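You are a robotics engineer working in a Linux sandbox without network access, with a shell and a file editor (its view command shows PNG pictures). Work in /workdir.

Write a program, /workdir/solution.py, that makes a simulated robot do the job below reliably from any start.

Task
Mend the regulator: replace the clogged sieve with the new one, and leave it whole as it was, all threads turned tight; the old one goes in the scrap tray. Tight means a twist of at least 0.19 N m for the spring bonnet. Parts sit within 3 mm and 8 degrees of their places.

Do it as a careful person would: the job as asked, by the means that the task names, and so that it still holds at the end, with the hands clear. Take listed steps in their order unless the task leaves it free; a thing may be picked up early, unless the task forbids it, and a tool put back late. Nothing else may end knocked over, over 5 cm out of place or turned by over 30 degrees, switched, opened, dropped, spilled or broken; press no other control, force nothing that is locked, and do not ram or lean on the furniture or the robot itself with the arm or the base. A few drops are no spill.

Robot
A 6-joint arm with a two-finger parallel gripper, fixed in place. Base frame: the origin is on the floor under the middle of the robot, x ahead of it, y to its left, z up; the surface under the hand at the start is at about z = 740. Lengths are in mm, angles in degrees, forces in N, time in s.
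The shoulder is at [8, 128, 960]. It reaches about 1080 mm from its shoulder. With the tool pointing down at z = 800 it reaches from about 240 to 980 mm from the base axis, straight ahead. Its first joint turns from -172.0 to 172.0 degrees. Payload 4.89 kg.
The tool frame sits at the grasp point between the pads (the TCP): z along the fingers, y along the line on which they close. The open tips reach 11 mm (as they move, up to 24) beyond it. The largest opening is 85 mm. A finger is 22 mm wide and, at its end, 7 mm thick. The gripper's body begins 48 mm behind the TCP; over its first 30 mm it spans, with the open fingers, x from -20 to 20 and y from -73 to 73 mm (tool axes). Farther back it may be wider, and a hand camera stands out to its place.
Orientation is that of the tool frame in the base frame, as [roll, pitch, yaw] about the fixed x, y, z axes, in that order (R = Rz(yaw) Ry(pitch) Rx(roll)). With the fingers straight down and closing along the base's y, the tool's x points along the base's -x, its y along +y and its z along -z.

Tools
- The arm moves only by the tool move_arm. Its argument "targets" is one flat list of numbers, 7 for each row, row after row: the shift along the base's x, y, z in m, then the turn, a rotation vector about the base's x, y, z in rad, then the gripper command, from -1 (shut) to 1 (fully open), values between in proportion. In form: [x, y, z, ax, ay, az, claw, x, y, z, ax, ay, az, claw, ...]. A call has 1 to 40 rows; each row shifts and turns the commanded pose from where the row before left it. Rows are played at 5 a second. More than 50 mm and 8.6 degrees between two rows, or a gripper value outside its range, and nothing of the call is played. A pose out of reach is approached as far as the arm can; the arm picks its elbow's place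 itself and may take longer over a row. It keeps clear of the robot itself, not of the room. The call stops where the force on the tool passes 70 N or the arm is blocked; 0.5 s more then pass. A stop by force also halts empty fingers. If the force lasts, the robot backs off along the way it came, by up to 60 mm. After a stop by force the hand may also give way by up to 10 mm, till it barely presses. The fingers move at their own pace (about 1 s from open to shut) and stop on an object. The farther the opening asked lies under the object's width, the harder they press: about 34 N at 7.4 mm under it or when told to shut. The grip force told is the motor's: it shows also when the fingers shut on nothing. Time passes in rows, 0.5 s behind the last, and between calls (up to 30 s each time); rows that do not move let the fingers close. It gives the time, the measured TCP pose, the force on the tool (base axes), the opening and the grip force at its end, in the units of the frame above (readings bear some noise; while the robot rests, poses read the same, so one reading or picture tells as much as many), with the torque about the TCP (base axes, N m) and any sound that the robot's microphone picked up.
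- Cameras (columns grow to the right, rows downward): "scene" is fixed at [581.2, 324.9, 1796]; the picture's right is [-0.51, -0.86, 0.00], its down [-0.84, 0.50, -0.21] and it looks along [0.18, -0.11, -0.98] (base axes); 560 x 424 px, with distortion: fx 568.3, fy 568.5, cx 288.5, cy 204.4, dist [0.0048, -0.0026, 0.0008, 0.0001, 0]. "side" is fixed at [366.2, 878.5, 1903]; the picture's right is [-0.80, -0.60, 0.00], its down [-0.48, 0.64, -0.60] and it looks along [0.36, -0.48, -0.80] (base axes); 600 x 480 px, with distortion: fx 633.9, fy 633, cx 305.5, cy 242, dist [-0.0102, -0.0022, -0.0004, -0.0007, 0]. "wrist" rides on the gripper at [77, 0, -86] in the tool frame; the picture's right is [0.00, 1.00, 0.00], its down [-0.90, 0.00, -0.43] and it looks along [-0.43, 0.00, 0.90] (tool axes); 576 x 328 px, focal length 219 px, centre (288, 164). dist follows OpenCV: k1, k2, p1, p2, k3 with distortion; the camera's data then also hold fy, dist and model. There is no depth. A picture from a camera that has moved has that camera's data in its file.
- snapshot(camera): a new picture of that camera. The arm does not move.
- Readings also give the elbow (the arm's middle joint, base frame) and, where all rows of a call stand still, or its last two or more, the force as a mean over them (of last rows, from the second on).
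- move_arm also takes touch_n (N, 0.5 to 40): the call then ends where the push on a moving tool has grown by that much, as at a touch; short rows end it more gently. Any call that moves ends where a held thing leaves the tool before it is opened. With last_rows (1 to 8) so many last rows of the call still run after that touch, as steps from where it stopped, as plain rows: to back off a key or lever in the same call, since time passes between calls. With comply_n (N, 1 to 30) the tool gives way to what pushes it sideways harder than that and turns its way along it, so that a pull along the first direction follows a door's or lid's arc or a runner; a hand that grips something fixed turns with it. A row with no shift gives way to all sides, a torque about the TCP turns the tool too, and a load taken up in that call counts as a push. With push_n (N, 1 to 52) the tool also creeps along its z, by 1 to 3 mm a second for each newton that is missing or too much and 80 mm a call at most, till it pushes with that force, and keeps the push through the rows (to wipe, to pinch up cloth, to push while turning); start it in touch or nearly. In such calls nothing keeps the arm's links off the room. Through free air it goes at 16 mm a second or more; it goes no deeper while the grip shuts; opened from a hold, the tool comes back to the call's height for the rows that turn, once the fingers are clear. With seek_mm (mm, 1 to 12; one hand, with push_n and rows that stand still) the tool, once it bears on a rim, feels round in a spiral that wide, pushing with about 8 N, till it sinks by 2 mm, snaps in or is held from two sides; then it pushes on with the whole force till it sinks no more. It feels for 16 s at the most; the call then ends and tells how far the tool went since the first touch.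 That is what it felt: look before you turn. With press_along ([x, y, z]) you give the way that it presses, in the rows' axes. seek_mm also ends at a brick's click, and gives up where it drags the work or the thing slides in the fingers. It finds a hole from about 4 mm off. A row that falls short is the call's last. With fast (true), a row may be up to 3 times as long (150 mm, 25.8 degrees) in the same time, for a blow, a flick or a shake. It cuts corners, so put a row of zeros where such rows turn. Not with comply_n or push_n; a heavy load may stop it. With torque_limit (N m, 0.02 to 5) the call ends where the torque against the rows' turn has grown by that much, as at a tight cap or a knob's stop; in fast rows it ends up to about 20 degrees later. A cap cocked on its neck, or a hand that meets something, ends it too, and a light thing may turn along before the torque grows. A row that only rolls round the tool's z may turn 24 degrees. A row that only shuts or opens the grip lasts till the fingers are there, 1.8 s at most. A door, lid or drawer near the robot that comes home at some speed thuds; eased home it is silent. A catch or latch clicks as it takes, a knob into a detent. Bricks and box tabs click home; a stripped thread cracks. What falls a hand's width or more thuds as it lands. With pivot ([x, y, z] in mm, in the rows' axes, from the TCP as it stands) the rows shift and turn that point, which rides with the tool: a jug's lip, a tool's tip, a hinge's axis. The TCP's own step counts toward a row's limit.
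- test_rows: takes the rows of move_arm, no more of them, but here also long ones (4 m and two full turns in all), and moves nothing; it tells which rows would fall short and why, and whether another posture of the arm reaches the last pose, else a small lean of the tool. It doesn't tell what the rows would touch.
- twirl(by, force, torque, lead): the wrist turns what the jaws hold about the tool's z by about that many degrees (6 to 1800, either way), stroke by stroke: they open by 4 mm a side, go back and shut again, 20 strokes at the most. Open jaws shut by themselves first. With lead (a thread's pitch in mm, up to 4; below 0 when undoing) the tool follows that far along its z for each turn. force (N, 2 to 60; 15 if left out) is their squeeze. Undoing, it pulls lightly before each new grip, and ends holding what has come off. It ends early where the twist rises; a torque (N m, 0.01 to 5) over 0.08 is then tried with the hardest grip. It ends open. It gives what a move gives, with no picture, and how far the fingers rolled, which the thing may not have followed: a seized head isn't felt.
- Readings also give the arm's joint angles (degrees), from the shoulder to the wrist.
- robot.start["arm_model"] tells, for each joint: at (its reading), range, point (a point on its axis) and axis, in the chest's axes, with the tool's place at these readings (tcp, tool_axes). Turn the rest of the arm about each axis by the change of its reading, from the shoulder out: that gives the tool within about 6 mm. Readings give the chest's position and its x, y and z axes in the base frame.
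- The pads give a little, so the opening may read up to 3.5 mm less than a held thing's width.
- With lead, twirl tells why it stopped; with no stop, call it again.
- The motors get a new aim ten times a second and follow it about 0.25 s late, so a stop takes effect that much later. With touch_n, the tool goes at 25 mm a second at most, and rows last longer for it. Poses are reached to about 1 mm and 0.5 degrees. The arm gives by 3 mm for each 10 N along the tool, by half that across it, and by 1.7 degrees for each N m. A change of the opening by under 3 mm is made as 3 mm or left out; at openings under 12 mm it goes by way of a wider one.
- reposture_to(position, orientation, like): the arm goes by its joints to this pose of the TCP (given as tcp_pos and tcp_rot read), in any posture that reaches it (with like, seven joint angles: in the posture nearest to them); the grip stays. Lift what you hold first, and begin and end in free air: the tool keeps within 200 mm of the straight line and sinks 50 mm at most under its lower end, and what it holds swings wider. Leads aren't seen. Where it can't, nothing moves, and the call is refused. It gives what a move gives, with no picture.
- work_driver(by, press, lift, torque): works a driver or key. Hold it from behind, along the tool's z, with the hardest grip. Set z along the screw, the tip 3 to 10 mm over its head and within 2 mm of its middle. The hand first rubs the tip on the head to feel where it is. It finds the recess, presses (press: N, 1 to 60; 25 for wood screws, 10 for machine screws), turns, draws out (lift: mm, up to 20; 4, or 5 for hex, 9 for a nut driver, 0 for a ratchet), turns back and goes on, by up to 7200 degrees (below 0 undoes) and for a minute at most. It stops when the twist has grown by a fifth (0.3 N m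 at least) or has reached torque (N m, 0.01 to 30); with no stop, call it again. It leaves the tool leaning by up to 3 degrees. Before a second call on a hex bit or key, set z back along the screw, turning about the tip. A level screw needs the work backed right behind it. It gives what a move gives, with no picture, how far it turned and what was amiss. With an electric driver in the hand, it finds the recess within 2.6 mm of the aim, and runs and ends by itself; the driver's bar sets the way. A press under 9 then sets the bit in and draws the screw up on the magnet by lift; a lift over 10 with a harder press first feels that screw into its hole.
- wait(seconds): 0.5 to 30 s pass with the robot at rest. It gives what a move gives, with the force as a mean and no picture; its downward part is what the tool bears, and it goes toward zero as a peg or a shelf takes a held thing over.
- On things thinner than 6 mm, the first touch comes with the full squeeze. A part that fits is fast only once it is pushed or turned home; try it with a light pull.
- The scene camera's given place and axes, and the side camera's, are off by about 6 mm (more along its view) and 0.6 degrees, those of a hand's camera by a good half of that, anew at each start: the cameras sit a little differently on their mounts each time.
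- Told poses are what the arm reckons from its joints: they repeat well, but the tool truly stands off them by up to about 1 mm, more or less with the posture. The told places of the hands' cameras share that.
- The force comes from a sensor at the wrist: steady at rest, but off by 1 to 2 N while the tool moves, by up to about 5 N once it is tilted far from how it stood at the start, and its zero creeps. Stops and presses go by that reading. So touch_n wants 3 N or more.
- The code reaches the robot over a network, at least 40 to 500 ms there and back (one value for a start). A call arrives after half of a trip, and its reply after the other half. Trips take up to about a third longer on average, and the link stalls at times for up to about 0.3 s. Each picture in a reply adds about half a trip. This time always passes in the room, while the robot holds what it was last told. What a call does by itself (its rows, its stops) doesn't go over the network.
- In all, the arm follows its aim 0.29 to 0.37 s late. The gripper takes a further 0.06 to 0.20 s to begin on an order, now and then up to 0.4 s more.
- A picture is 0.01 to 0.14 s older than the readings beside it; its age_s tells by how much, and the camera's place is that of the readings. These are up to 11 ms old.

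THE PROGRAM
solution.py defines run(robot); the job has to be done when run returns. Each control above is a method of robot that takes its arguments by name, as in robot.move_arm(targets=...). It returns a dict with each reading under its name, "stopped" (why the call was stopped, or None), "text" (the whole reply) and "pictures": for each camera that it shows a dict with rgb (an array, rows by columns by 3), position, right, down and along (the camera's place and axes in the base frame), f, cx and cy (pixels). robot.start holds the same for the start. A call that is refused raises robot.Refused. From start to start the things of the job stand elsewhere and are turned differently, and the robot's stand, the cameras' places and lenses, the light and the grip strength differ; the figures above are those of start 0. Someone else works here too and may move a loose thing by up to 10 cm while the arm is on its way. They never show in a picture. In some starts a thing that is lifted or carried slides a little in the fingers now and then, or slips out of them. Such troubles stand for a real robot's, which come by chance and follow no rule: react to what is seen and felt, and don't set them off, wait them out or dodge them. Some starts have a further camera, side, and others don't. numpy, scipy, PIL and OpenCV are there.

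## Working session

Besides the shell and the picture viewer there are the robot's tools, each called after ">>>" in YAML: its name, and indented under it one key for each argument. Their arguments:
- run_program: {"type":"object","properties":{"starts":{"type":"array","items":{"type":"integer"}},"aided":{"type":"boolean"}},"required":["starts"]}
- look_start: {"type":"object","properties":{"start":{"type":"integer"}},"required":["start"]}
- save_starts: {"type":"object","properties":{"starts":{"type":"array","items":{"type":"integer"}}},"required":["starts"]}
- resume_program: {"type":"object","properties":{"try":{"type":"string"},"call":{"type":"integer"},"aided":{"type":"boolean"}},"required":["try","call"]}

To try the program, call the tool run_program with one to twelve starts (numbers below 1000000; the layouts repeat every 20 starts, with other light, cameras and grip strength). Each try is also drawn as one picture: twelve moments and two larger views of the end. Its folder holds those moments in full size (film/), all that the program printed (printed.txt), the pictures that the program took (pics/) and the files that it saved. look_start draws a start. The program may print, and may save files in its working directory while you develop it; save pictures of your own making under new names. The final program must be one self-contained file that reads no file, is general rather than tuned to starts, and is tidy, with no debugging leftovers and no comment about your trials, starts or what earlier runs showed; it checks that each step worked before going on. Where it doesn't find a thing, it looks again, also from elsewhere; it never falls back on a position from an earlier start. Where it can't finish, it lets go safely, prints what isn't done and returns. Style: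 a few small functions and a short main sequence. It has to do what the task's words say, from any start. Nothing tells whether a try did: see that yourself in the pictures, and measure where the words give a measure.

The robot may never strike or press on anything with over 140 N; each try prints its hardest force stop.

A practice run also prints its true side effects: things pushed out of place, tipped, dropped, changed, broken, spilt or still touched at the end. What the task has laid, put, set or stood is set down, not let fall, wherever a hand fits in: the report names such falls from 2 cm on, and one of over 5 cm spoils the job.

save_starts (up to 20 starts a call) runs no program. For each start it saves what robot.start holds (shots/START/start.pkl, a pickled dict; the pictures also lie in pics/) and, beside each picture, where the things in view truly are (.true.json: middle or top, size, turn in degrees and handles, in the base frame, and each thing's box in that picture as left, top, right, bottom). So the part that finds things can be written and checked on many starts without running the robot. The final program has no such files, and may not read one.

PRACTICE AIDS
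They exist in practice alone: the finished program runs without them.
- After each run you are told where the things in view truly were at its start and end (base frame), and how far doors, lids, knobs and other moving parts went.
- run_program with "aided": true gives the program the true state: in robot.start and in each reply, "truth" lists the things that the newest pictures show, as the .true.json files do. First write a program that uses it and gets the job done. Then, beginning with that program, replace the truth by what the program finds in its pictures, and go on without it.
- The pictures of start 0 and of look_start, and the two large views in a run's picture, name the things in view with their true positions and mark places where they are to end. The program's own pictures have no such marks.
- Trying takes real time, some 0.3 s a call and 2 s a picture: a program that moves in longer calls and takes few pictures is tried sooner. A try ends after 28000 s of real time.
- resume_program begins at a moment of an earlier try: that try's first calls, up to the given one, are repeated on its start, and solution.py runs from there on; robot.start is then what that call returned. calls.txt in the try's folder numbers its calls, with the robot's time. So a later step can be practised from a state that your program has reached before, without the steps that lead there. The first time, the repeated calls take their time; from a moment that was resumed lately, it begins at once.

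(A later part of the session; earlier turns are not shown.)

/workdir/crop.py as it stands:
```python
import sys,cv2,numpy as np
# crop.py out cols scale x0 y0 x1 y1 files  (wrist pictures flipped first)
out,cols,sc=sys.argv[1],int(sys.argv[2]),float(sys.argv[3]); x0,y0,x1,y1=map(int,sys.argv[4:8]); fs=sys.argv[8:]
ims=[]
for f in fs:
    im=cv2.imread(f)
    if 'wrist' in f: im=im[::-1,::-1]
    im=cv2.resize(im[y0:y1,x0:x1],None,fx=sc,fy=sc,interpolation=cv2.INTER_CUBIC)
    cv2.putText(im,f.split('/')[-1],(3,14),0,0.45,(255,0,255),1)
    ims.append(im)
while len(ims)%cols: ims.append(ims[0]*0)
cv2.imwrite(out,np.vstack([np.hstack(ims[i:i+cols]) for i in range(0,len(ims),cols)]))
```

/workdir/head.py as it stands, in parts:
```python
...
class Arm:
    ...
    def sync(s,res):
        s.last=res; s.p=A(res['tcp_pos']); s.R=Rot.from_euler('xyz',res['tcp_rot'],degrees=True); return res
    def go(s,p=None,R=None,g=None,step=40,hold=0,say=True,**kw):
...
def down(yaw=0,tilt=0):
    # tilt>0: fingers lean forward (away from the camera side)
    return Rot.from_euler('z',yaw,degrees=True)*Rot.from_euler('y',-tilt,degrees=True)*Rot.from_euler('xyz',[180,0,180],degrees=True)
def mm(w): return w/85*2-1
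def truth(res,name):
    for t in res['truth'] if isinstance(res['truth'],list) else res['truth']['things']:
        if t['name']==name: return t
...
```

>>> run_program:
  starts: [0,6,11,18]
  aided: true

```text
start 0: the program ran to its end; ended at 321 s after 119 calls; force stops 0; side effects: none; picture: runs/007_start0/film.png
truly, at the start (base frame, mm): new sieve middle [849.0, 489.0, 762.0], turned -90.0 degrees; spring bonnet middle [780.0, 290.0, 865.0], turned -90.0 degrees; scrap top [750.0, 10.0, 744.0], turned -90.0 degrees
truly, at the end (base frame, mm): new sieve middle [782.0, 296.0, 839.0], turned -54.0 degrees; valve cartridge middle [651.0, 236.0, 770.0], turned -89.0 degrees; slip ring middle [651.0, 236.0, 789.0], turned -90.0 degrees; valve spring middle [650.0, 237.0, 808.0], turned -90.0 degrees; spring plate middle [651.0, 236.0, 828.0], turned -90.0 degrees; spring bonnet middle [651.0, 105.0, 792.0], turned 90.0 degrees; clogged sieve middle [751.0, 11.0, 766.0], turned -90.0 degrees; scrap top [750.0, 10.0, 744.0], turned -90.0 degrees; scrap tray middle [750.0, 10.0, 755.0], turned -90.0 degrees
ged sieve [  0.6   0.5 -35.1] tilt 0 w 35.1 t 230.4 
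   H carry clogged sieve [  0.    0.6 -35. ] tilt 0 w 35.1 t 234.0 
   H low clogged sieve [  0.6   0.9 -35. ] tilt 0 w 35.1 t 240.5 
go [750.  10. 798.] {'touch_n': 4} -> [750.8, 10.4, 802.0] [179.9, 0.2, 180.0] [-0.4, 0.0, 0.3] [0.01, -0.08, 0.0] 35.1 28.4 stopped in row 9: the force on the tool changed by as much a 
   H down clogged sieve [  0.2   0.6 -35. ] tilt 0 w 35.1 t 243.5 
   H grip new sieve [  3.6   0.2 -39.4] tilt 0 w 35.1 t 264.9 
   H lift new sieve [  4.2   1.  -40.2] tilt 1 w 35.1 t 268.2 
   H carry new sieve [  3.8   1.  -40. ] tilt 1 w 35.1 t 271.5 
   H low new sieve [  3.2   0.5 -39.6] tilt 1 w 35.1 t 277.4 
go [780. 290. 846.] {'touch_n': 4} -> [780.4, 290.3, 887.3] [179.9, 0.2, 180.0] [0.0, -0.1, 0.1] [0.07, -0.08, 0.01] 35.1 33.0 stopped in row 4: the force on the tool changed by as much a 
   SEEK [773.6, 282.0, 885.1] [-179.7, 0.3, 179.5] [2.6, -1.7, 7.0] [-0.09, -0.02, 0.03] 35.1 33.5 None  ['chest position: [-0.1, -0.2, 960.2]', 'chest axes: [[1.0, 0.0, 0.0001], [0.0, 1.0, 0.0001], [-0.0001, -0.0001, 1.0]]']
   H down new sieve [  3.4   0.  -37.1] tilt 1 w 35.1 t 293.8 
   H grip valve cartridge [ -0.3   0.4 -23.7] tilt 0 w 41.2 t 311.9 [('ing', [0.0, 0.0, 19.0], 0), ('spr', [0.0, 0.0, 38.0], 0), (' pl', [0.0, 0.0, 58.0], 0)]
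   STOP stopped in row 7: the held thing left the tool; the commanded pose is now the measured one [650.3, 231.8, 834.1] []
   H lift valve cartridge [   0.3    4.8 -169.9] tilt 0 w 33.2 t 316.4 [('ing', [0.0, 0.0, 19.0], 0), ('spr', [-1.0, 1.0, 38.0], 0), (' pl', [0.0, 0.0, 58.0], 0)]
   T new sieve [782.0, 296.0, 839.0] 71 -54.0 [810.0, 868.0]
   T valve cartridge [651.0, 236.0, 770.0] 0 -89.0 [740.0, 800.0]
   T slip ring [651.0, 236.0, 789.0] 0 -90.0 [785.0, 793.0]
   T valve spring [650.0, 237.0, 808.0] 0 -90.0 [788.0, 828.0]
   T spring plate [651.0, 236.0, 828.0] 0 -90.0 [820.0, 837.0]
   T spring bonnet [651.0, 105.0, 792.0] 0 90.0 [740.0, 844.0]
   T clogged sieve [751.0, 11.0, 766.0] 0 -90.0 [744.0, 789.0]
   T new sieve [782.0, 296.0, 839.0] 71 -54.0 [810.0, 868.0]
   T valve cartridge [651.0, 236.0, 770.0] 0 -89.0 [740.0, 800.0]
   T slip ring [651.0, 236.0, 789.0] 0 -90.0 [785.0, 793.0]
   T valve spring [650.0, 237.0, 808.0] 0 -90.0 [788.0, 828.0]
   T spring plate [651.0, 236.0, 828.0] 0 -90.0 [820.0, 837.0]
   T spring bonnet [651.0, 105.0, 792.0] 0 90.0 [740.0, 844.0]
   T clogged sieve [751.0, 11.0, 766.0] 0 -90.0 [744.0, 789.0]
LOST

start 6: the program ran to its end; ended at 230 s after 15 calls; force stops 0; side effects: none; picture: runs/007_start6/film.png
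truly, at the start (base frame, mm): new sieve middle [483.0, 246.0, 762.0], turned -130.0 degrees; spring bonnet middle [680.0, 290.0, 865.0], turned -90.0 degrees; scrap top [650.0, 10.0, 744.0], turned -90.0 degrees
truly, at the end (base frame, mm): new sieve middle [483.0, 246.0, 762.0], turned -130.0 degrees; spring bonnet middle [680.0, 290.0, 871.0], turned -4.0 degrees; scrap top [650.0, 10.0, 744.0], turned -90.0 degrees; regulator leaflet middle [909.0, 362.0, 873.0], turned -82.0 degrees; scrap tray middle [650.0, 10.0, 755.0], turned -90.0 degrees
twirl [680.5, 290.2, 890.9] [179.9, -0.6, -19.3] [0.3, 0.1, -0.1] [0.01, 0.03, 0.0] 52.5 0.1 None  -701.0 75.8
twirl [679.8, 290.3, 894.6] [-180.0, 1.1, -167.9] [0.2, 0.1, -0.2] [0.0, 0.02, 0.0] 52.5 0.1 it turns too hard, or the strokes slip, at about 0.83 N m  -541.0 150.0
twirl [677.2, 291.0, 897.9] [-180.0, 1.0, 163.5] [0.5, 0.8, -0.2] [-0.12, 0.07, -0.01] 52.8 0.1 it turns too hard, or the strokes slip, at about 0.81 N m  -191.0 191.5
twirl [686.0, 259.3, 896.7] [-179.5, -0.2, -89.8] [0.4, 0.4, 0.0] [-0.05, 0.05, 0.02] 0.0 22.0 the grip shut on nothing  -124.0 223.1
   H off spring bonnet [ -6.   30.7 -25.7] tilt 0 w 0.0 t 223.1 
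   H lift spring bonnet [-1.000e-01 -3.000e-01 -1.131e+02] tilt 0 w 25.5 t 226.1 
   T new sieve [483.0, 246.0, 762.0] 0 -130.0 [740.0, 785.0]
   T spring bonnet [680.0, 290.0, 871.0] 0 -4.0 [819.0, 923.0]
   T new sieve [483.0, 246.0, 762.0] 0 -130.0 [740.0, 785.0]
   T spring bonnet [680.0, 290.0, 871.0] 0 -4.0 [819.0, 923.0]
LOST

start 11: the program crashed; ended at 356 s after 149 calls; force stops 0; side effects: pr bonnet is still touched; picture: runs/007_start11/film.png
truly, at the start (base frame, mm): new sieve middle [516.0, 395.0, 762.0], turned 5.0 degrees; spring bonnet middle [680.0, 390.0, 865.0], turned -90.0 degrees; scrap top [650.0, 110.0, 744.0], turned -90.0 degrees
truly, at the end (base frame, mm): new sieve middle [681.0, 390.0, 814.0], turned 4.0 degrees; valve cartridge middle [681.0, 390.0, 830.0], turned -90.0 degrees; slip ring middle [681.0, 390.0, 849.0], turned -90.0 degrees; spring bonnet middle [680.0, 390.0, 957.0], turned 90.0 degrees; clogged sieve middle [649.0, 111.0, 766.0], turned -90.0 degrees; scrap top [650.0, 110.0, 744.0], turned -90.0 degrees; regulator leaflet middle [987.0, 497.0, 873.0], turned -96.0 degrees; scrap tray middle [650.0, 110.0, 755.0], turned -90.0 degrees
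5.5 t 278.4 
go [680. 390. 846.] {'touch_n': 4} -> [679.6, 390.2, 849.9] [-179.9, 0.2, -180.0] [-0.7, -0.2, 1.1] [0.03, -0.13, 0.01] 35.5 26.4 stopped in row 22: the force on the tool changed by as much  
   H down new sieve [  1.4  -0.2 -34.9] tilt 0 w 35.5 t 284.1 
   H grip valve cartridge [  0.3   0.1 -23.3] tilt 0 w 41.2 t 302.4 [('ing', [0.0, 0.0, 19.0], 0), ('spr', [0.0, 0.0, 38.0], 0), (' pl', [0.0, 0.0, 58.0], 0)]
   H lift valve cartridge [ -0.2   0.2 -23.6] tilt 0 w 41.2 t 307.3 [('ing', [0.0, 0.0, 19.0], 0), ('spr', [0.0, 0.0, 38.0], 0), (' pl', [0.0, 0.0, 59.0], 0)]
   H carry valve cartridge [  0.2  -0.1 -23.7] tilt 0 w 41.2 t 310.6 [('ing', [0.0, 0.0, 19.0], 0), ('spr', [0.0, 0.0, 38.0], 0), (' pl', [0.0, 0.0, 59.0], 0)]
   H low valve cartridge [ -0.1   0.1 -23.8] tilt 0 w 41.2 t 316.5 [('ing', [0.0, 0.0, 20.0], 0), ('spr', [1.0, 0.0, 38.0], 0), (' pl', [1.0, 0.0, 59.0], 0)]
go [680. 390. 850.] {'touch_n': 4} -> [680.6, 389.9, 853.1] [180.0, -0.4, 180.0] [-0.4, -0.5, 0.5] [0.07, -0.08, 0.02] 41.2 24.5 stopped in row 24: the force on the tool changed by as much  
   H down valve cartridge [  0.4   0.1 -23.1] tilt 0 w 41.2 t 322.6 [('ing', [0.0, 0.0, 19.0], 0), ('spr', [0.0, 0.0, 38.0], 0), (' pl', [0.0, 0.0, 59.0], 0)]
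   H grip spring bonnet [ -0.5  -0.3 -22.3] tilt 0 w 34.8 t 341.9 
   H lift spring bonnet [ -0.6  -0.2 -21.9] tilt 0 w 34.8 t 346.9 
   H carry spring bonnet [ -0.7   0.3 -21.7] tilt 0 w 34.8 t 350.2 
   H low spring bonnet [ -0.6   0.9 -22.2] tilt 1 w 34.8 t 355.7 
Traceback (most recent call last):
  File "solution.py", line 98, in run
    try: job(robot)
         ~~~^^^^^^^
  File "solution.py", line 91, in job
    pick(a,'spring bonnet',35,74,990); put(a,'spring bonnet',35,reg,813+74+7,990,over=85)
                                       ~~~^^^^^^^^^^^^^^^^^^^^^^^^^^^^^^^^^^^^^^^^^^^^^^^
  File "solution.py", line 65, in put
    r=a.go([*xy,z-4],touch_n=4,step=2)
  File "solution.py", line 15, in go
    res=s.r.move_arm(targets=[float(v) for r in rows for v in r],**kw)
Refused: targets must be a list of 7 to 280 entries

start 18: the program crashed; ended at 338 s after 143 calls; force stops 0; side effects: pr bonnet is still touched; picture: runs/007_start18/film.png
truly, at the start (base frame, mm): new sieve middle [751.0, 296.0, 762.0], turned 139.0 degrees; spring bonnet middle [680.0, 190.0, 865.0], turned -90.0 degrees; scrap top [650.0, -90.0, 744.0], turned -90.0 degrees
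truly, at the end (base frame, mm): new sieve middle [680.0, 190.0, 814.0], turned 139.0 degrees; valve cartridge middle [680.0, 191.0, 830.0], turned -90.0 degrees; slip ring middle [680.0, 191.0, 849.0], turned -90.0 degrees; valve spring middle [680.0, 191.0, 868.0], turned -90.0 degrees; spring bonnet middle [680.0, 190.0, 957.0], turned -119.0 degrees; clogged sieve middle [650.0, -90.0, 766.0], turned -90.0 degrees; scrap top [650.0, -90.0, 744.0], turned -90.0 degrees; regulator leaflet middle [963.0, 163.0, 873.0], turned -70.0 degrees; scrap tray middle [650.0, -90.0, 755.0], turned -90.0 degrees
w 35.6 t 274.3 
go [680. 190. 846.] {'touch_n': 4} -> [680.6, 190.0, 850.2] [179.9, 0.4, 179.9] [0.0, -0.3, 0.5] [0.03, -0.01, 0.01] 35.6 20.8 stopped in row 22: the force on the tool changed by as much  
   H down new sieve [ -0.6   0.  -35.2] tilt 0 w 35.6 t 279.6 
   H grip valve cartridge [  0.3  -0.2 -24. ] tilt 0 w 41.2 t 295.3 [('ing', [0.0, 0.0, 19.0], 0), ('spr', [0.0, 0.0, 38.0], 0), (' pl', [0.0, 0.0, 58.0], 0)]
   H lift valve cartridge [ -0.4  -0.2 -23.8] tilt 0 w 41.2 t 299.7 [('ing', [0.0, 0.0, 19.0], 0), ('spr', [0.0, 0.0, 38.0], 0), (' pl', [0.0, 0.0, 58.0], 0)]
   H carry valve cartridge [  0.7   0.2 -24.4] tilt 0 w 41.2 t 301.8 [('ing', [0.0, 0.0, 19.0], 0), ('spr', [0.0, 0.0, 38.0], 0), (' pl', [0.0, 0.0, 59.0], 0)]
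   H low valve cartridge [  0.    0.2 -24.1] tilt 0 w 41.2 t 304.6 [('ing', [0.0, 0.0, 19.0], 0), ('spr', [0.0, 0.0, 38.0], 0), (' pl', [0.0, 0.0, 58.0], 0)]
go [680. 190. 850.] {'touch_n': 4} -> [680.5, 190.5, 854.1] [-179.9, 0.0, 180.0] [-0.6, -0.4, 0.8] [0.04, -0.05, 0.02] 41.2 18.6 stopped in row 25: the force on the tool changed by as much  
   H down valve cartridge [ -0.5   0.5 -24.1] tilt 0 w 41.2 t 310.6 [('ing', [0.0, 0.0, 19.0], 0), ('spr', [0.0, 0.0, 38.0], 0), (' pl', [0.0, 0.0, 58.0], 0)]
   H grip spring bonnet [ -0.3   0.1 -22. ] tilt 0 w 34.8 t 327.4 
   H lift spring bonnet [ -0.2   0.  -22.2] tilt 0 w 34.8 t 331.9 
   H carry spring bonnet [  0.3  -0.3 -22.4] tilt 0 w 34.8 t 334.9 
   H low spring bonnet [ -0.2  -0.1 -21.9] tilt 0 w 34.8 t 337.2 
Traceback (most recent call last):
  File "solution.py", line 98, in run
    try: job(robot)
         ~~~^^^^^^^
  File "solution.py", line 91, in job
    pick(a,'spring bonnet',35,74,990); put(a,'spring bonnet',35,reg,813+74+7,990,over=85)
                                       ~~~^^^^^^^^^^^^^^^^^^^^^^^^^^^^^^^^^^^^^^^^^^^^^^^
  File "solution.py", line 65, in put
    r=a.go([*xy,z-4],touch_n=4,step=2)
  File "solution.py", line 15, in go
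    res=s.r.move_arm(targets=[float(v) for r in rows for v in r],**kw)
Refused: targets must be a list of 7 to 280 entries
```

```bash
cd /workdir; for s in 0 11 18; do echo == $s; grep "twirl\|MOVED\|STOP\|H .*bonnet" runs/007_start$s/printed.txt | head -12| cut -c1-250; done; grep "cartridge" runs/007_start0/printed.txt | head -6 | cut -c1-200; python3 crop.py v/a.png 4 1.2 100 0 476 328 $(ls runs/007_start0/pics/*wrist.png | tail -16| head -12)
```

```text
== 0
twirl [780.0, 289.7, 891.9] [-179.7, 0.2, -18.7] [0.2, -0.2, -0.6] [0.04, 0.02, 0.01] 51.9 0.1 None  -701.0 74.0
twirl [780.6, 289.3, 901.5] [-179.9, 0.1, -19.2] [-0.2, -0.1, -1.4] [0.02, -0.03, 0.0] 34.9 33.8 it has come off its thread and is still held  -720.0 139.2
   H off spring bonnet [  0.4   0.7 -24.5] tilt 1 w 34.9 t 139.2 
   H lift spring bonnet [ -0.3   0.7 -24.7] tilt 1 w 34.9 t 142.3 
   H carry spring bonnet [ -0.4   0.  -24.5] tilt 0 w 34.9 t 148.8 
   H low spring bonnet [ -0.6   0.2 -24.8] tilt 0 w 34.9 t 155.5 
   H down spring bonnet [ -1.    0.4 -24.3] tilt 0 w 34.9 t 175.6 
   STOP stopped in row 7: the held thing left the tool; the commanded pose is now the measured one [650.3, 231.8, 834.1] []
== 11
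twirl [679.7, 389.9, 891.4] [-179.8, 0.5, -8.9] [0.0, 0.2, -0.6] [-0.03, -0.02, -0.01] 52.4 0.1 None  -711.0 74.0
twirl [680.3, 389.4, 900.3] [-179.8, -0.2, -8.9] [-0.5, 0.9, -1.4] [-0.13, -0.08, -0.02] 34.8 29.0 it has come off its thread and is still held  -720.0 138.8
   H off spring bonnet [ -0.3   0.6 -23.3] tilt 1 w 34.8 t 138.8 
   H lift spring bonnet [  0.    0.  -23.5] tilt 1 w 34.8 t 141.8 
   H carry spring bonnet [  0.1  -0.6 -29.4] tilt 1 w 34.8 t 148.5 
   H low spring bonnet [  0.   -0.3 -30. ] tilt 1 w 34.8 t 152.7 
   H down spring bonnet [  0.    0.2 -29.5] tilt 0 w 34.8 t 172.4 
   H grip spring bonnet [ -0.5  -0.3 -22.3] tilt 0 w 34.8 t 341.9 
   H lift spring bonnet [ -0.6  -0.2 -21.9] tilt 0 w 34.8 t 346.9 
   H carry spring bonnet [ -0.7   0.3 -21.7] tilt 0 w 34.8 t 350.2 
   H low spring bonnet [ -0.6   0.9 -22.2] tilt 1 w 34.8 t 355.7 
== 18
twirl [679.9, 190.0, 890.4] [-180.0, -0.9, -19.4] [0.2, 0.0, 0.0] [-0.02, 0.02, -0.02] 52.4 0.2 None  -701.0 72.0
twirl [680.3, 190.7, 894.1] [-179.5, 0.5, -124.0] [-0.1, -0.5, 0.1] [0.05, -0.02, 0.0] 52.4 0.1 None  -615.0 149.0
twirl [678.1, 190.3, 899.7] [-179.7, -0.2, -24.1] [-0.4, 0.0, -0.9] [-0.01, -0.05, 0.01] 35.2 22.5 it has come off its thread and is still held  -280.0 169.9
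   H off spring bonnet [  0.9  -0.3 -23.7] tilt 1 w 35.2 t 169.9 
   H lift spring bonnet [  1.1  -0.2 -23.5] tilt 1 w 35.2 t 172.7 
   H carry spring bonnet [  0.1   0.3 -23.3] tilt 1 w 35.2 t 178.9 
   H low spring bonnet [ -1.1   0.  -23.2] tilt 1 w 35.2 t 182.7 
   H down spring bonnet [ -1.1   0.2 -22.9] tilt 1 w 35.2 t 185.1 
   H grip spring bonnet [ -0.3   0.1 -22. ] tilt 0 w 34.8 t 327.4 
   H lift spring bonnet [ -0.2   0.  -22.2] tilt 0 w 34.8 t 331.9 
   H carry spring bonnet [  0.3  -0.3 -22.4] tilt 0 w 34.8 t 334.9 
   H low spring bonnet [ -0.2  -0.1 -21.9] tilt 0 w 34.8 t 337.2 
   H grip valve cartridge [  0.   -0.1 -24.2] tilt 0 w 41.2 t 194.1 [('ing', [0.0, 0.0, 19.0], 0), ('spr', [0.0, 0.0, 38.0], 0), (' pl', [0.0, 0.0, 58.0], 0)]
   H lift valve cartridge [ -0.2   0.1 -24.6] tilt 0 w 41.2 t 198.4 [('ing', [0.0, 0.0, 19.0], 0), ('spr', [0.0, 0.0, 38.0], 0), (' pl', [0.0, 0.0, 59.0], 0)]
   H carry valve cartridge [  0.3   0.  -23.9] tilt 0 w 41.2 t 200.8 [('ing', [0.0, 0.0, 19.0], 0), ('spr', [0.0, 0.0, 38.0], 0), (' pl', [0.0, 0.0, 58.0], 0)]
   H low valve cartridge [  0.7   0.7 -24.1] tilt 0 w 41.2 t 207.3 [('ing', [0.0, 0.0, 19.0], 0), ('spr', [0.0, -1.0, 38.0], 0), (' pl', [-1.0, -1.0, 59.0], 0)]
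   H down valve cartridge [  0.5   0.9 -24.1] tilt 0 w 41.2 t 210.3 [('ing', [0.0, 0.0, 19.0], 0), ('spr', [0.0, 0.0, 38.0], 0), (' pl', [0.0, -1.0, 59.0], 0)]
   H grip valve cartridge [ -0.3   0.4 -23.7] tilt 0 w 41.2 t 311.9 [('ing', [0.0, 0.0, 19.0], 0), ('spr', [0.0, 0.0, 38.0], 0), (' pl', [0.0, 0.0, 58.0], 0)]
```

View /workdir/v/a.png

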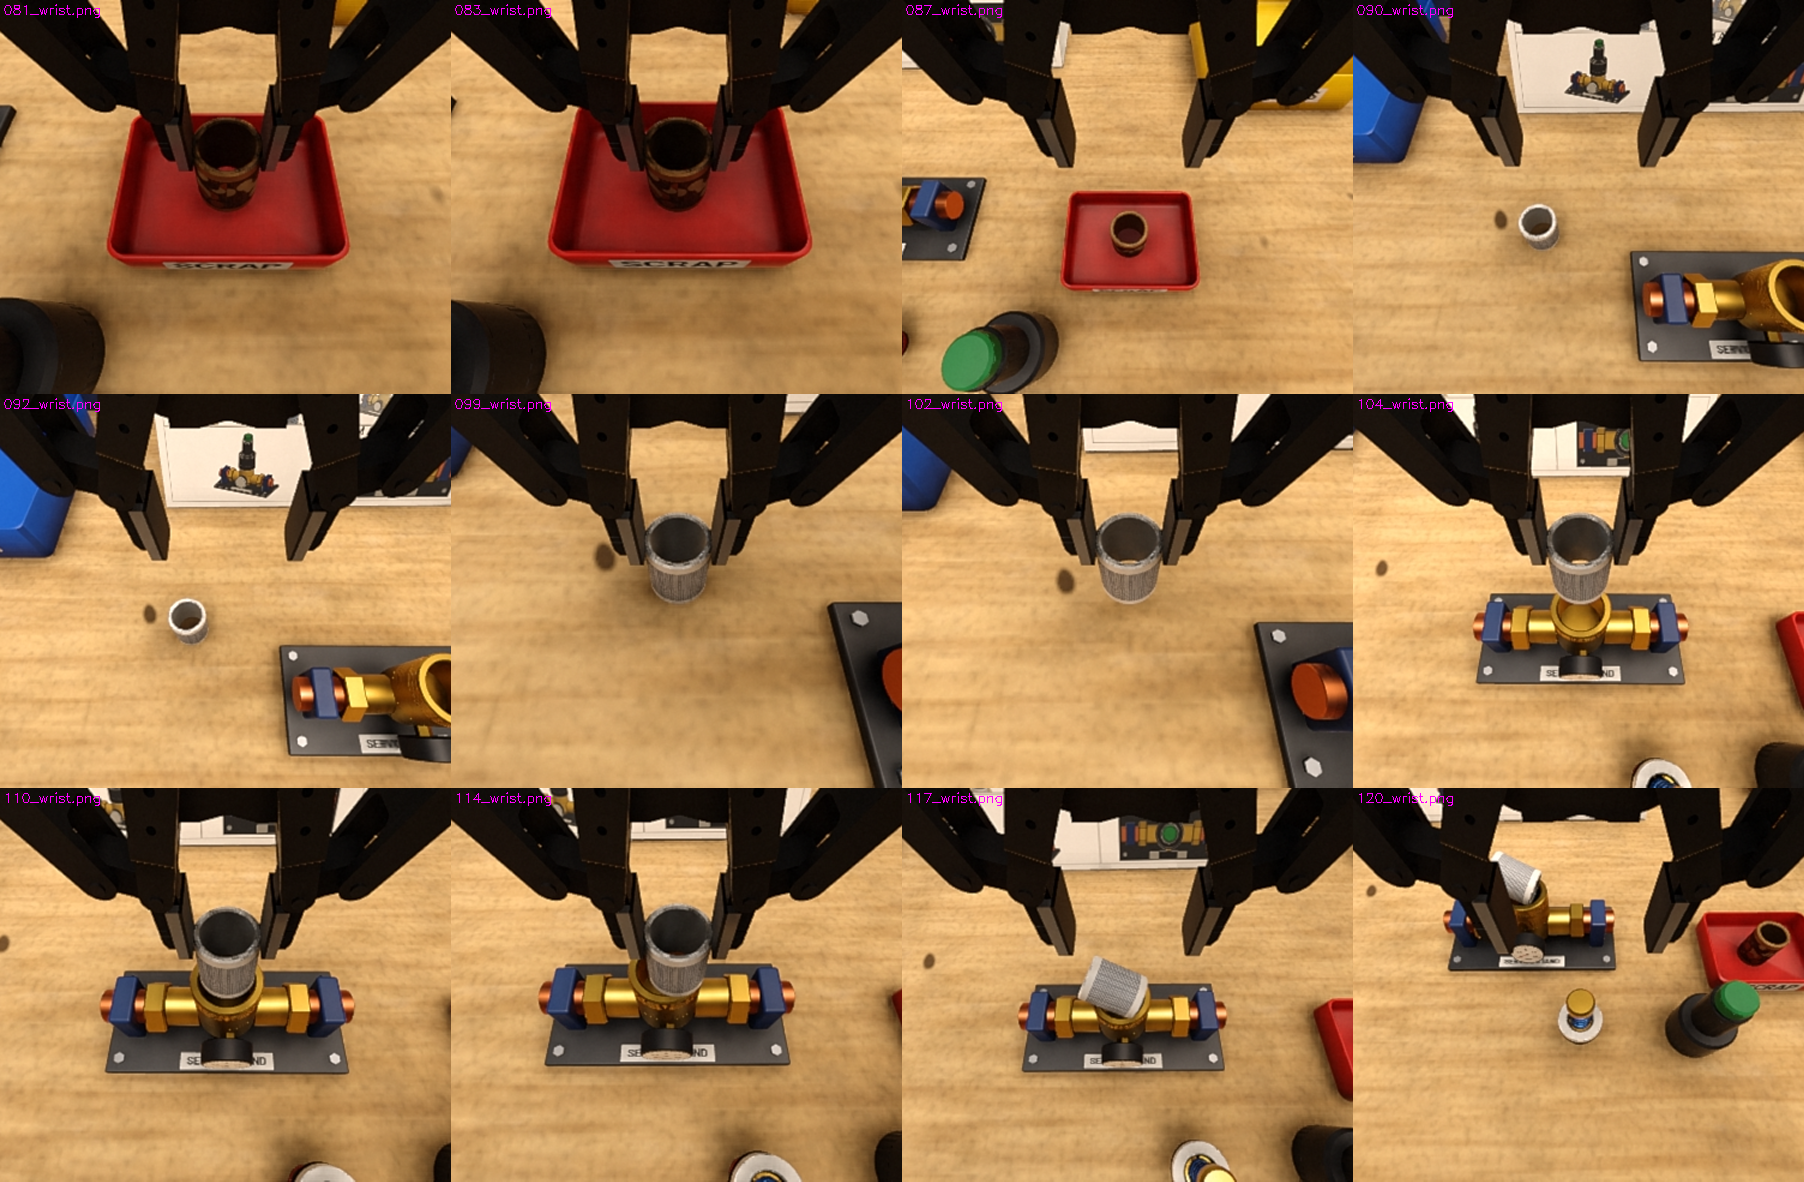

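```bash
cd /workdir; cat runs/007_start6/calls.txt | tr '\n' ';'; ls runs/007_start6/film; python3 - <<'E'
import cv2,glob,numpy as np
fs=sorted(glob.glob('runs/007_start6/film/*.png'))
print(cv2.imread(fs[0]).shape)
E
```

```text
1 3.8 s move_arm;2 5.2 s move_arm;3 6.4 s move_arm;4 7.7 s move_arm;5 8.9 s move_arm;6 75.8 s twirl;7 150.0 s twirl;8 191.5 s twirl;9 223.1 s twirl;10 223.2 s snapshot;11 226.1 s move_arm;12 226.2 s snapshot;13 229.9 s wait;14 230.1 s snapshot;15 230.3 s snapshot;00_0s.png
01_5s.png
02_5s.png
03_76s.png
04_150s.png
05_150s.png
06_191s.png
07_191s.png
08_223s.png
09_230s.png
10_230s.png
11_230s.png
(400, 640, 3)
```

View /workdir/runs/007_start6/film.png

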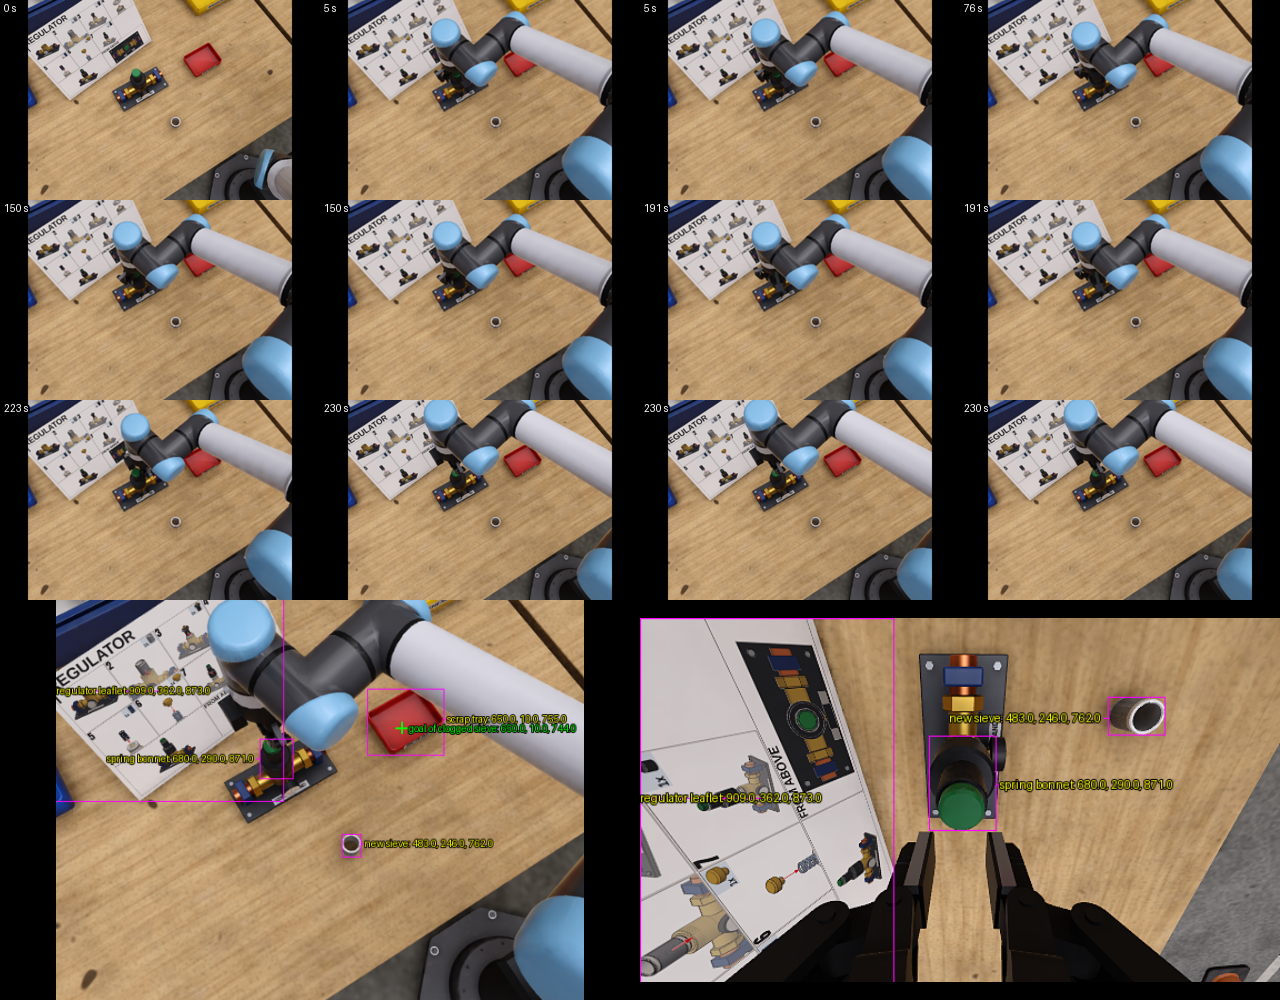

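```bash
cd /workdir; cat head.py > solution.py; cat >> solution.py <<'E'
def log(a,tag):
    s=a.r.snapshot(camera='wrist'); t=truth(s,'spring bonnet')
    r=a.last
    print(tag,r['tcp_pos'],r['tcp_rot'],r['contact_force'],r['wrist_torque'][2],r['gripper_width'],'|',t['centre'],t['foot_top_z'][0],t['yaw'],t['tilt'],(r['stopped'] or '')[:70],[l for l in r['text'].split('\n') if 'sound' in l])
def rows(a,rs,**k):
    return a.sync(a.r.move_arm(targets=[float(v) for r in rs for v in r],**k))
def roll(a,deg,dz,g,**k):
    n=int(np.ceil(abs(deg)/22))
    return rows(a,[[0,0,dz/n/1000,0,0,np.radians(deg/n),g]]*n,**k)
def run(robot):
    a=Arm(robot)
    x,y,_=truth(robot.start,'spring bonnet')['centre']
    a.go([x,y,1000],down(0),g=mm(55))
    for i in range(3): a.go([x,y,1000],down(0))
    a.go([x,y,887],down(0))
    for i in range(3): a.go([x,y,887],down(0))
    G,O=mm(25),mm(50)
    roll(a,-120,0,O); log(a,'open')
    for k in range(5):
        rows(a,[[0]*6+[G]]*3); log(a,'grip')
        for j in range(4):
            roll(a,60,60/180,G); log(a,f'{k*240+j*60+60}')
        if k>=3:
            rows(a,[[0,0,.001,0,0,0,G]]*2+[[0]*6+[G]]*2); log(a,'pull')
            if k<4: rows(a,[[0,0,-.001,0,0,0,G]]*2)
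        if k<4:
            rows(a,[[0]*6+[O]]*2); roll(a,-240,0,O); log(a,'open')
    rows(a,[[0,0,.002,0,0,0,G]]*3+[[0]*6+[G]]*2); log(a,'pull')
    rows(a,[[0,0,-.002,0,0,0,G]]*10,touch_n=4); log(a,'touch')
    for k in range(6):
        for j in range(4):
            r=roll(a,-60,-60/180,G,torque_limit=0.3); log(a,f'{k*240+j*60+60}')
            if r['stopped']: return
        rows(a,[[0]*6+[O]]*2); roll(a,240,0,O); log(a,'open')
        rows(a,[[0]*6+[G]]*3); log(a,'grip')
E
```

```text
(no output)
```

>>> run_program:
  starts: [6]
  aided: true

```text
start 6: the program ran to its end; ended at 143 s after 137 calls; force stops 0; side effects: pr bonnet is still touched; picture: runs/008_start6/film.png
truly, at the start (base frame, mm): new sieve middle [483.0, 246.0, 762.0], turned -130.0 degrees; spring bonnet middle [680.0, 290.0, 865.0], turned -90.0 degrees; scrap top [650.0, 10.0, 744.0], turned -90.0 degrees
truly, at the end (base frame, mm): new sieve middle [483.0, 246.0, 762.0], turned -130.0 degrees; spring bonnet middle [680.0, 290.0, 865.0], turned 33.0 degrees; scrap top [650.0, 10.0, 744.0], turned -90.0 degrees; regulator leaflet middle [909.0, 362.0, 873.0], turned -82.0 degrees; scrap tray middle [650.0, 10.0, 755.0], turned -90.0 degrees
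0  []
grip [680.3, 290.1, 891.1] [-179.8, 0.1, -60.1] [2.3, 1.1, 0.5] 0.01 35.1 | [680.0, 290.0, 870.0] 818.0 150.0 0  []
300 [680.0, 290.2, 890.8] [-179.8, 0.2, -120.1] [0.0, 0.0, -0.2] 0.05 35.1 | [680.0, 290.0, 869.0] 817.0 90.0 0  []
360 [680.0, 290.4, 890.5] [-179.9, 0.2, 179.9] [-2.3, 1.8, 0.4] 0.02 35.1 | [680.0, 290.0, 869.0] 817.0 30.0 0  []
420 [680.3, 290.6, 890.1] [180.0, 0.1, 120.0] [0.2, 4.5, 0.0] 0.04 35.1 | [680.0, 290.0, 869.0] 817.0 -30.0 0  []
480 [680.5, 290.6, 889.8] [-180.0, 0.0, 60.1] [2.6, 2.9, 0.5] 0.06 35.1 | [680.0, 290.0, 868.0] 816.0 -90.0 0  []
open [680.0, 289.5, 889.8] [180.0, 0.1, -60.0] [0.5, -0.1, 0.6] -0.01 50.4 | [680.0, 290.0, 868.0] 816.0 -90.0 0  []
grip [680.4, 290.0, 890.0] [-179.9, 0.1, -60.0] [3.0, 1.7, 0.1] 0.01 35.1 | [680.0, 290.0, 868.0] 816.0 -90.0 0  []
540 [680.0, 290.0, 889.7] [-179.9, 0.2, -119.9] [0.1, 1.0, 0.6] 0.07 35.1 | [680.0, 290.0, 868.0] 816.0 -150.0 0  []
600 [680.0, 290.3, 889.4] [180.0, 0.2, 179.9] [-2.6, 1.9, 0.1] 0.05 35.1 | [680.0, 290.0, 868.0] 816.0 150.0 0  []
660 [680.2, 290.7, 889.0] [179.9, 0.2, 120.0] [-0.2, 4.7, 0.8] 0.05 35.1 | [680.0, 290.0, 867.0] 815.0 90.0 0  []
720 [680.5, 290.7, 888.8] [179.9, 0.1, 60.0] [2.5, 2.9, 0.1] 0.05 35.1 | [680.0, 290.0, 867.0] 815.0 30.0 0  []
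open [680.0, 289.9, 888.6] [179.9, 0.2, -60.2] [0.3, 0.2, -0.3] 0.01 50.4 | [680.0, 290.0, 867.0] 815.0 30.0 0  []
grip [680.4, 290.1, 888.7] [-180.0, 0.2, -60.2] [2.4, 1.3, 0.3] 0.01 34.8 | [680.0, 290.0, 867.0] 815.0 30.0 0  []
780 [680.1, 290.1, 888.4] [-180.0, 0.3, -119.8] [-0.1, 0.4, 0.1] 0.05 34.8 | [680.0, 290.0, 867.0] 815.0 -30.0 0  []
840 [680.1, 290.3, 888.4] [179.9, 0.2, 179.8] [-2.9, 1.0, -0.2] 0.04 34.8 | [680.0, 290.0, 866.0] 814.0 -90.0 0  []
900 [680.2, 290.5, 888.1] [179.8, 0.2, 119.8] [0.4, 4.1, 0.4] 0.03 34.8 | [680.0, 290.0, 866.0] 814.0 -150.0 0  []
960 [680.4, 290.6, 887.6] [179.9, 0.1, 59.7] [2.7, 3.5, 0.3] 0.05 34.8 | [680.0, 290.0, 866.0] 814.0 150.0 0  []
open [680.0, 289.6, 887.5] [-179.9, 0.1, -59.9] [0.4, 0.1, 0.4] 0.0 50.4 | [680.0, 290.0, 866.0] 814.0 150.0 0  []
grip [680.5, 289.9, 887.7] [-179.8, 0.1, -59.9] [3.0, 1.6, 0.5] 0.01 35.1 | [680.0, 290.0, 866.0] 814.0 150.0 0  []
1020 [680.2, 290.0, 887.4] [-179.8, 0.2, -119.8] [-0.2, 0.8, -0.3] 0.03 35.1 | [680.0, 290.0, 865.0] 813.0 90.0 0  []
1080 [679.8, 290.6, 887.1] [-179.9, 0.2, -177.1] [-0.4, 0.3, 0.0] -0.35 35.1 | [680.0, 290.0, 865.0] 813.0 33.0 0 stopped in row 3: the torque grew by the amount asked; the commanded p []
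```

```bash
cd /workdir; head -52 runs/008_start6/printed.txt | tr -d ',[]' | cut -c1-150
```

```text
go  680.  290. 1000. {} -> 679.4 291.0 1000.3 -179.8 -0.1 180.0 0.7 0.0 -0.6 0.0 0.06 -0.01 55.2 0.1 None 
go  680.  290. 1000. {} -> 679.9 289.5 1000.4 -179.9 0.0 180.0 0.6 -0.1 -0.1 0.02 0.06 0.0 55.2 0.0 None 
go  680.  290. 1000. {} -> 680.2 290.2 1000.7 179.6 0.3 -180.0 0.3 -0.6 -0.4 0.06 0.02 -0.01 55.2 0.1 None 
go  680.  290. 1000. {} -> 679.8 289.3 999.5 -179.9 0.0 180.0 0.0 0.4 -0.3 -0.07 -0.03 0.01 55.2 0.1 None 
go 680. 290. 887. {} -> 680.3 290.7 886.6 -179.9 -0.2 180.0 0.1 0.2 -0.2 -0.02 -0.01 0.01 55.2 0.1 None 
go 680. 290. 887. {} -> 679.5 289.6 887.3 -179.9 -0.2 180.0 0.1 0.0 -0.4 0.01 -0.01 0.0 55.2 0.1 None 
go 680. 290. 887. {} -> 680.1 290.5 887.2 179.7 0.1 -180.0 0.4 0.8 -0.1 -0.1 0.03 0.01 55.2 0.0 None 
go 680. 290. 887. {} -> 680.4 289.5 886.4 -179.9 -0.2 -180.0 0.7 -0.2 0.4 0.03 0.09 -0.01 55.2 0.0 None 
open 680.4 289.6 886.4 -179.8 0.0 59.9 -0.1 0.2 -0.4 0.01 50.4 | 680.0 290.0 865.0 813.0 -90.0 0  
grip 680.0 289.8 886.5 -179.8 0.0 60.0 -1.5 1.4 0.1 0.0 34.8 | 680.0 290.0 865.0 813.0 -90.0 0  
60 680.6 289.8 886.9 -179.8 0.1 120.1 0.7 0.4 0.3 -0.03 35.1 | 680.0 290.0 865.0 813.0 -30.0 0  
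120 680.9 290.4 887.5 -179.8 0.2 179.9 2.8 3.6 0.2 -0.05 35.1 | 680.0 290.0 866.0 814.0 30.0 0  
180 680.5 290.9 887.8 -179.7 0.1 -120.1 1.2 3.0 -0.4 -0.03 35.1 | 680.0 290.0 866.0 814.0 90.0 0  
240 679.9 290.8 888.0 -179.7 0.1 -59.9 -0.9 3.7 0.1 -0.05 35.1 | 680.0 290.0 866.0 814.0 150.0 0  
open 680.2 289.4 888.0 -179.7 0.1 59.9 0.3 0.4 -0.8 -0.01 50.4 | 680.0 290.0 866.0 814.0 150.0 0  
grip 679.9 289.6 888.2 -179.7 0.1 59.9 -1.6 1.1 -0.2 0.0 34.8 | 680.0 290.0 866.0 814.0 150.0 0  
300 680.6 289.7 888.5 -179.7 0.2 119.7 1.5 0.8 0.2 -0.04 34.8 | 680.0 290.0 867.0 815.0 -150.0 0  
360 681.1 290.4 888.9 -179.7 0.2 -180.0 2.9 4.0 -0.5 -0.05 34.8 | 680.0 290.0 867.0 815.0 -90.0 0  
420 680.5 291.0 889.2 -179.7 0.2 -119.9 2.7 2.8 -0.2 -0.05 34.8 | 680.0 290.0 867.0 815.0 -30.0 0  
480 679.9 290.8 889.6 -179.7 0.1 -60.1 -0.7 4.1 -0.3 -0.05 34.8 | 680.0 290.0 868.0 816.0 30.0 0  
open 680.4 289.3 888.8 -179.7 0.1 60.0 0.7 0.0 0.2 0.0 50.4 | 680.0 290.0 868.0 816.0 30.0 0  
grip 680.1 289.5 888.9 -179.9 0.1 60.1 -1.0 0.7 0.2 -0.01 34.8 | 680.0 290.0 868.0 816.0 30.0 0  
540 680.8 289.6 889.2 -179.9 0.1 119.7 1.8 0.9 0.5 -0.04 34.8 | 680.0 290.0 868.0 816.0 90.0 0  
600 681.2 290.4 889.4 -179.9 0.2 -179.9 2.9 4.0 0.1 -0.06 34.8 | 680.0 290.0 868.0 816.0 151.0 0  
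660 680.6 291.1 889.8 -179.8 0.2 -120.0 1.8 3.2 -0.3 -0.05 34.8 | 680.0 290.0 869.0 817.0 -150.0 0  
720 680.1 290.9 890.3 -179.8 0.1 -60.0 -0.7 3.7 0.1 -0.05 34.8 | 680.0 290.0 869.0 817.0 -90.0 0  
open 680.4 289.4 889.9 -179.7 0.2 59.9 -0.1 0.7 0.0 0.0 50.4 | 680.0 290.0 869.0 817.0 -89.0 0  
grip 680.1 289.6 890.0 -179.8 0.2 59.9 -1.7 1.8 -0.1 0.01 34.8 | 680.0 290.0 869.0 817.0 -89.0 0  
780 680.8 289.6 890.4 -179.9 0.2 119.8 1.3 0.4 0.6 -0.04 34.8 | 680.0 290.0 869.0 817.0 -29.0 0  
840 681.1 290.4 890.8 -179.8 0.3 -179.8 3.2 3.6 -0.3 -0.04 34.8 | 680.0 290.0 870.0 818.0 31.0 0  
900 680.6 291.0 891.0 -179.7 0.3 -120.0 1.7 3.1 -0.6 -0.04 34.8 | 680.0 290.0 870.0 818.0 91.0 0  
960 679.8 290.8 891.4 -179.7 0.2 -59.9 -0.5 3.9 -0.2 -0.05 34.8 | 680.0 290.0 870.0 818.0 151.0 0  
pull 679.8 290.8 891.4 -179.7 0.2 -59.8 0.8 4.2 -4.5 -0.03 34.8 | 680.0 290.0 870.0 818.0 151.0 0  
open 680.2 289.5 891.2 -179.9 0.1 59.8 0.5 0.3 -0.1 0.0 50.4 | 680.0 290.0 870.0 818.0 151.0 0  
grip 679.9 289.7 891.3 -179.9 0.0 59.8 -1.3 1.7 0.3 -0.01 34.8 | 680.0 290.0 870.0 818.0 151.0 0  
1020 680.6 289.8 891.6 -179.9 0.1 119.8 1.1 1.0 0.5 -0.05 34.8 | 680.0 290.0 871.0 819.0 -149.0 0  
1080 680.4 289.9 892.3 180.0 0.3 -180.0 1.6 1.9 0.4 -0.01 34.8 | 680.0 289.0 871.0 819.0 -89.0 0  
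1140 680.3 290.4 892.3 -179.9 0.4 -120.0 2.0 4.2 -0.4 0.02 34.8 | 680.0 289.0 871.0 819.0 -29.0 0  
1200 680.3 290.5 892.2 -179.9 0.1 -60.1 -1.2 2.4 0.9 0.0 34.8 | 680.0 290.0 871.0 819.0 31.0 0  
pull 680.1 290.4 894.1 -179.9 0.3 -60.0 0.0 1.1 -1.1 0.0 34.8 | 680.0 290.0 873.0 821.0 31.0 0  
pull 680.5 289.4 900.5 -179.9 0.2 -60.0 0.7 0.5 -0.9 -0.02 34.8 | 680.0 289.0 879.0 827.0 31.0 0  
touch 680.3 290.8 892.2 -179.9 0.3 -60.0 0.3 0.4 0.6 0.0 34.8 | 680.0 290.0 871.0 819.0 30.0 0 stopped in row 6: the force on the tool changed by as m
60 680.7 290.8 891.9 -179.9 0.4 -120.0 1.4 2.8 -0.4 0.05 34.8 | 680.0 290.0 871.0 819.0 -30.0 0  
120 680.9 290.3 891.7 -180.0 0.4 -179.7 1.7 2.0 -0.2 0.05 34.8 | 680.0 290.0 870.0 818.0 -89.0 0  
180 680.7 289.9 891.3 -180.0 0.3 120.0 0.0 1.2 0.4 0.05 34.8 | 680.0 290.0 870.0 818.0 -150.0 0  
240 680.0 289.9 890.9 -180.0 0.2 60.0 -0.5 0.6 -0.2 0.05 34.8 | 680.0 290.0 870.0 818.0 150.0 0  
open 679.9 289.9 891.0 -179.8 0.1 -60.1 0.7 -0.1 0.2 0.01 50.4 | 680.0 290.0 870.0 818.0 150.0 0  
grip 680.3 290.1 891.1 -179.8 0.1 -60.1 2.3 1.1 0.5 0.01 35.1 | 680.0 290.0 870.0 818.0 150.0 0  
300 680.0 290.2 890.8 -179.8 0.2 -120.1 0.0 0.0 -0.2 0.05 35.1 | 680.0 290.0 869.0 817.0 90.0 0  
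360 680.0 290.4 890.5 -179.9 0.2 179.9 -2.3 1.8 0.4 0.02 35.1 | 680.0 290.0 869.0 817.0 30.0 0  
420 680.3 290.6 890.1 180.0 0.1 120.0 0.2 4.5 0.0 0.04 35.1 | 680.0 290.0 869.0 817.0 -30.0 0  
480 680.5 290.6 889.8 -180.0 0.0 60.1 2.6 2.9 0.5 0.06 35.1 | 680.0 290.0 868.0 816.0 -90.0 0  
```

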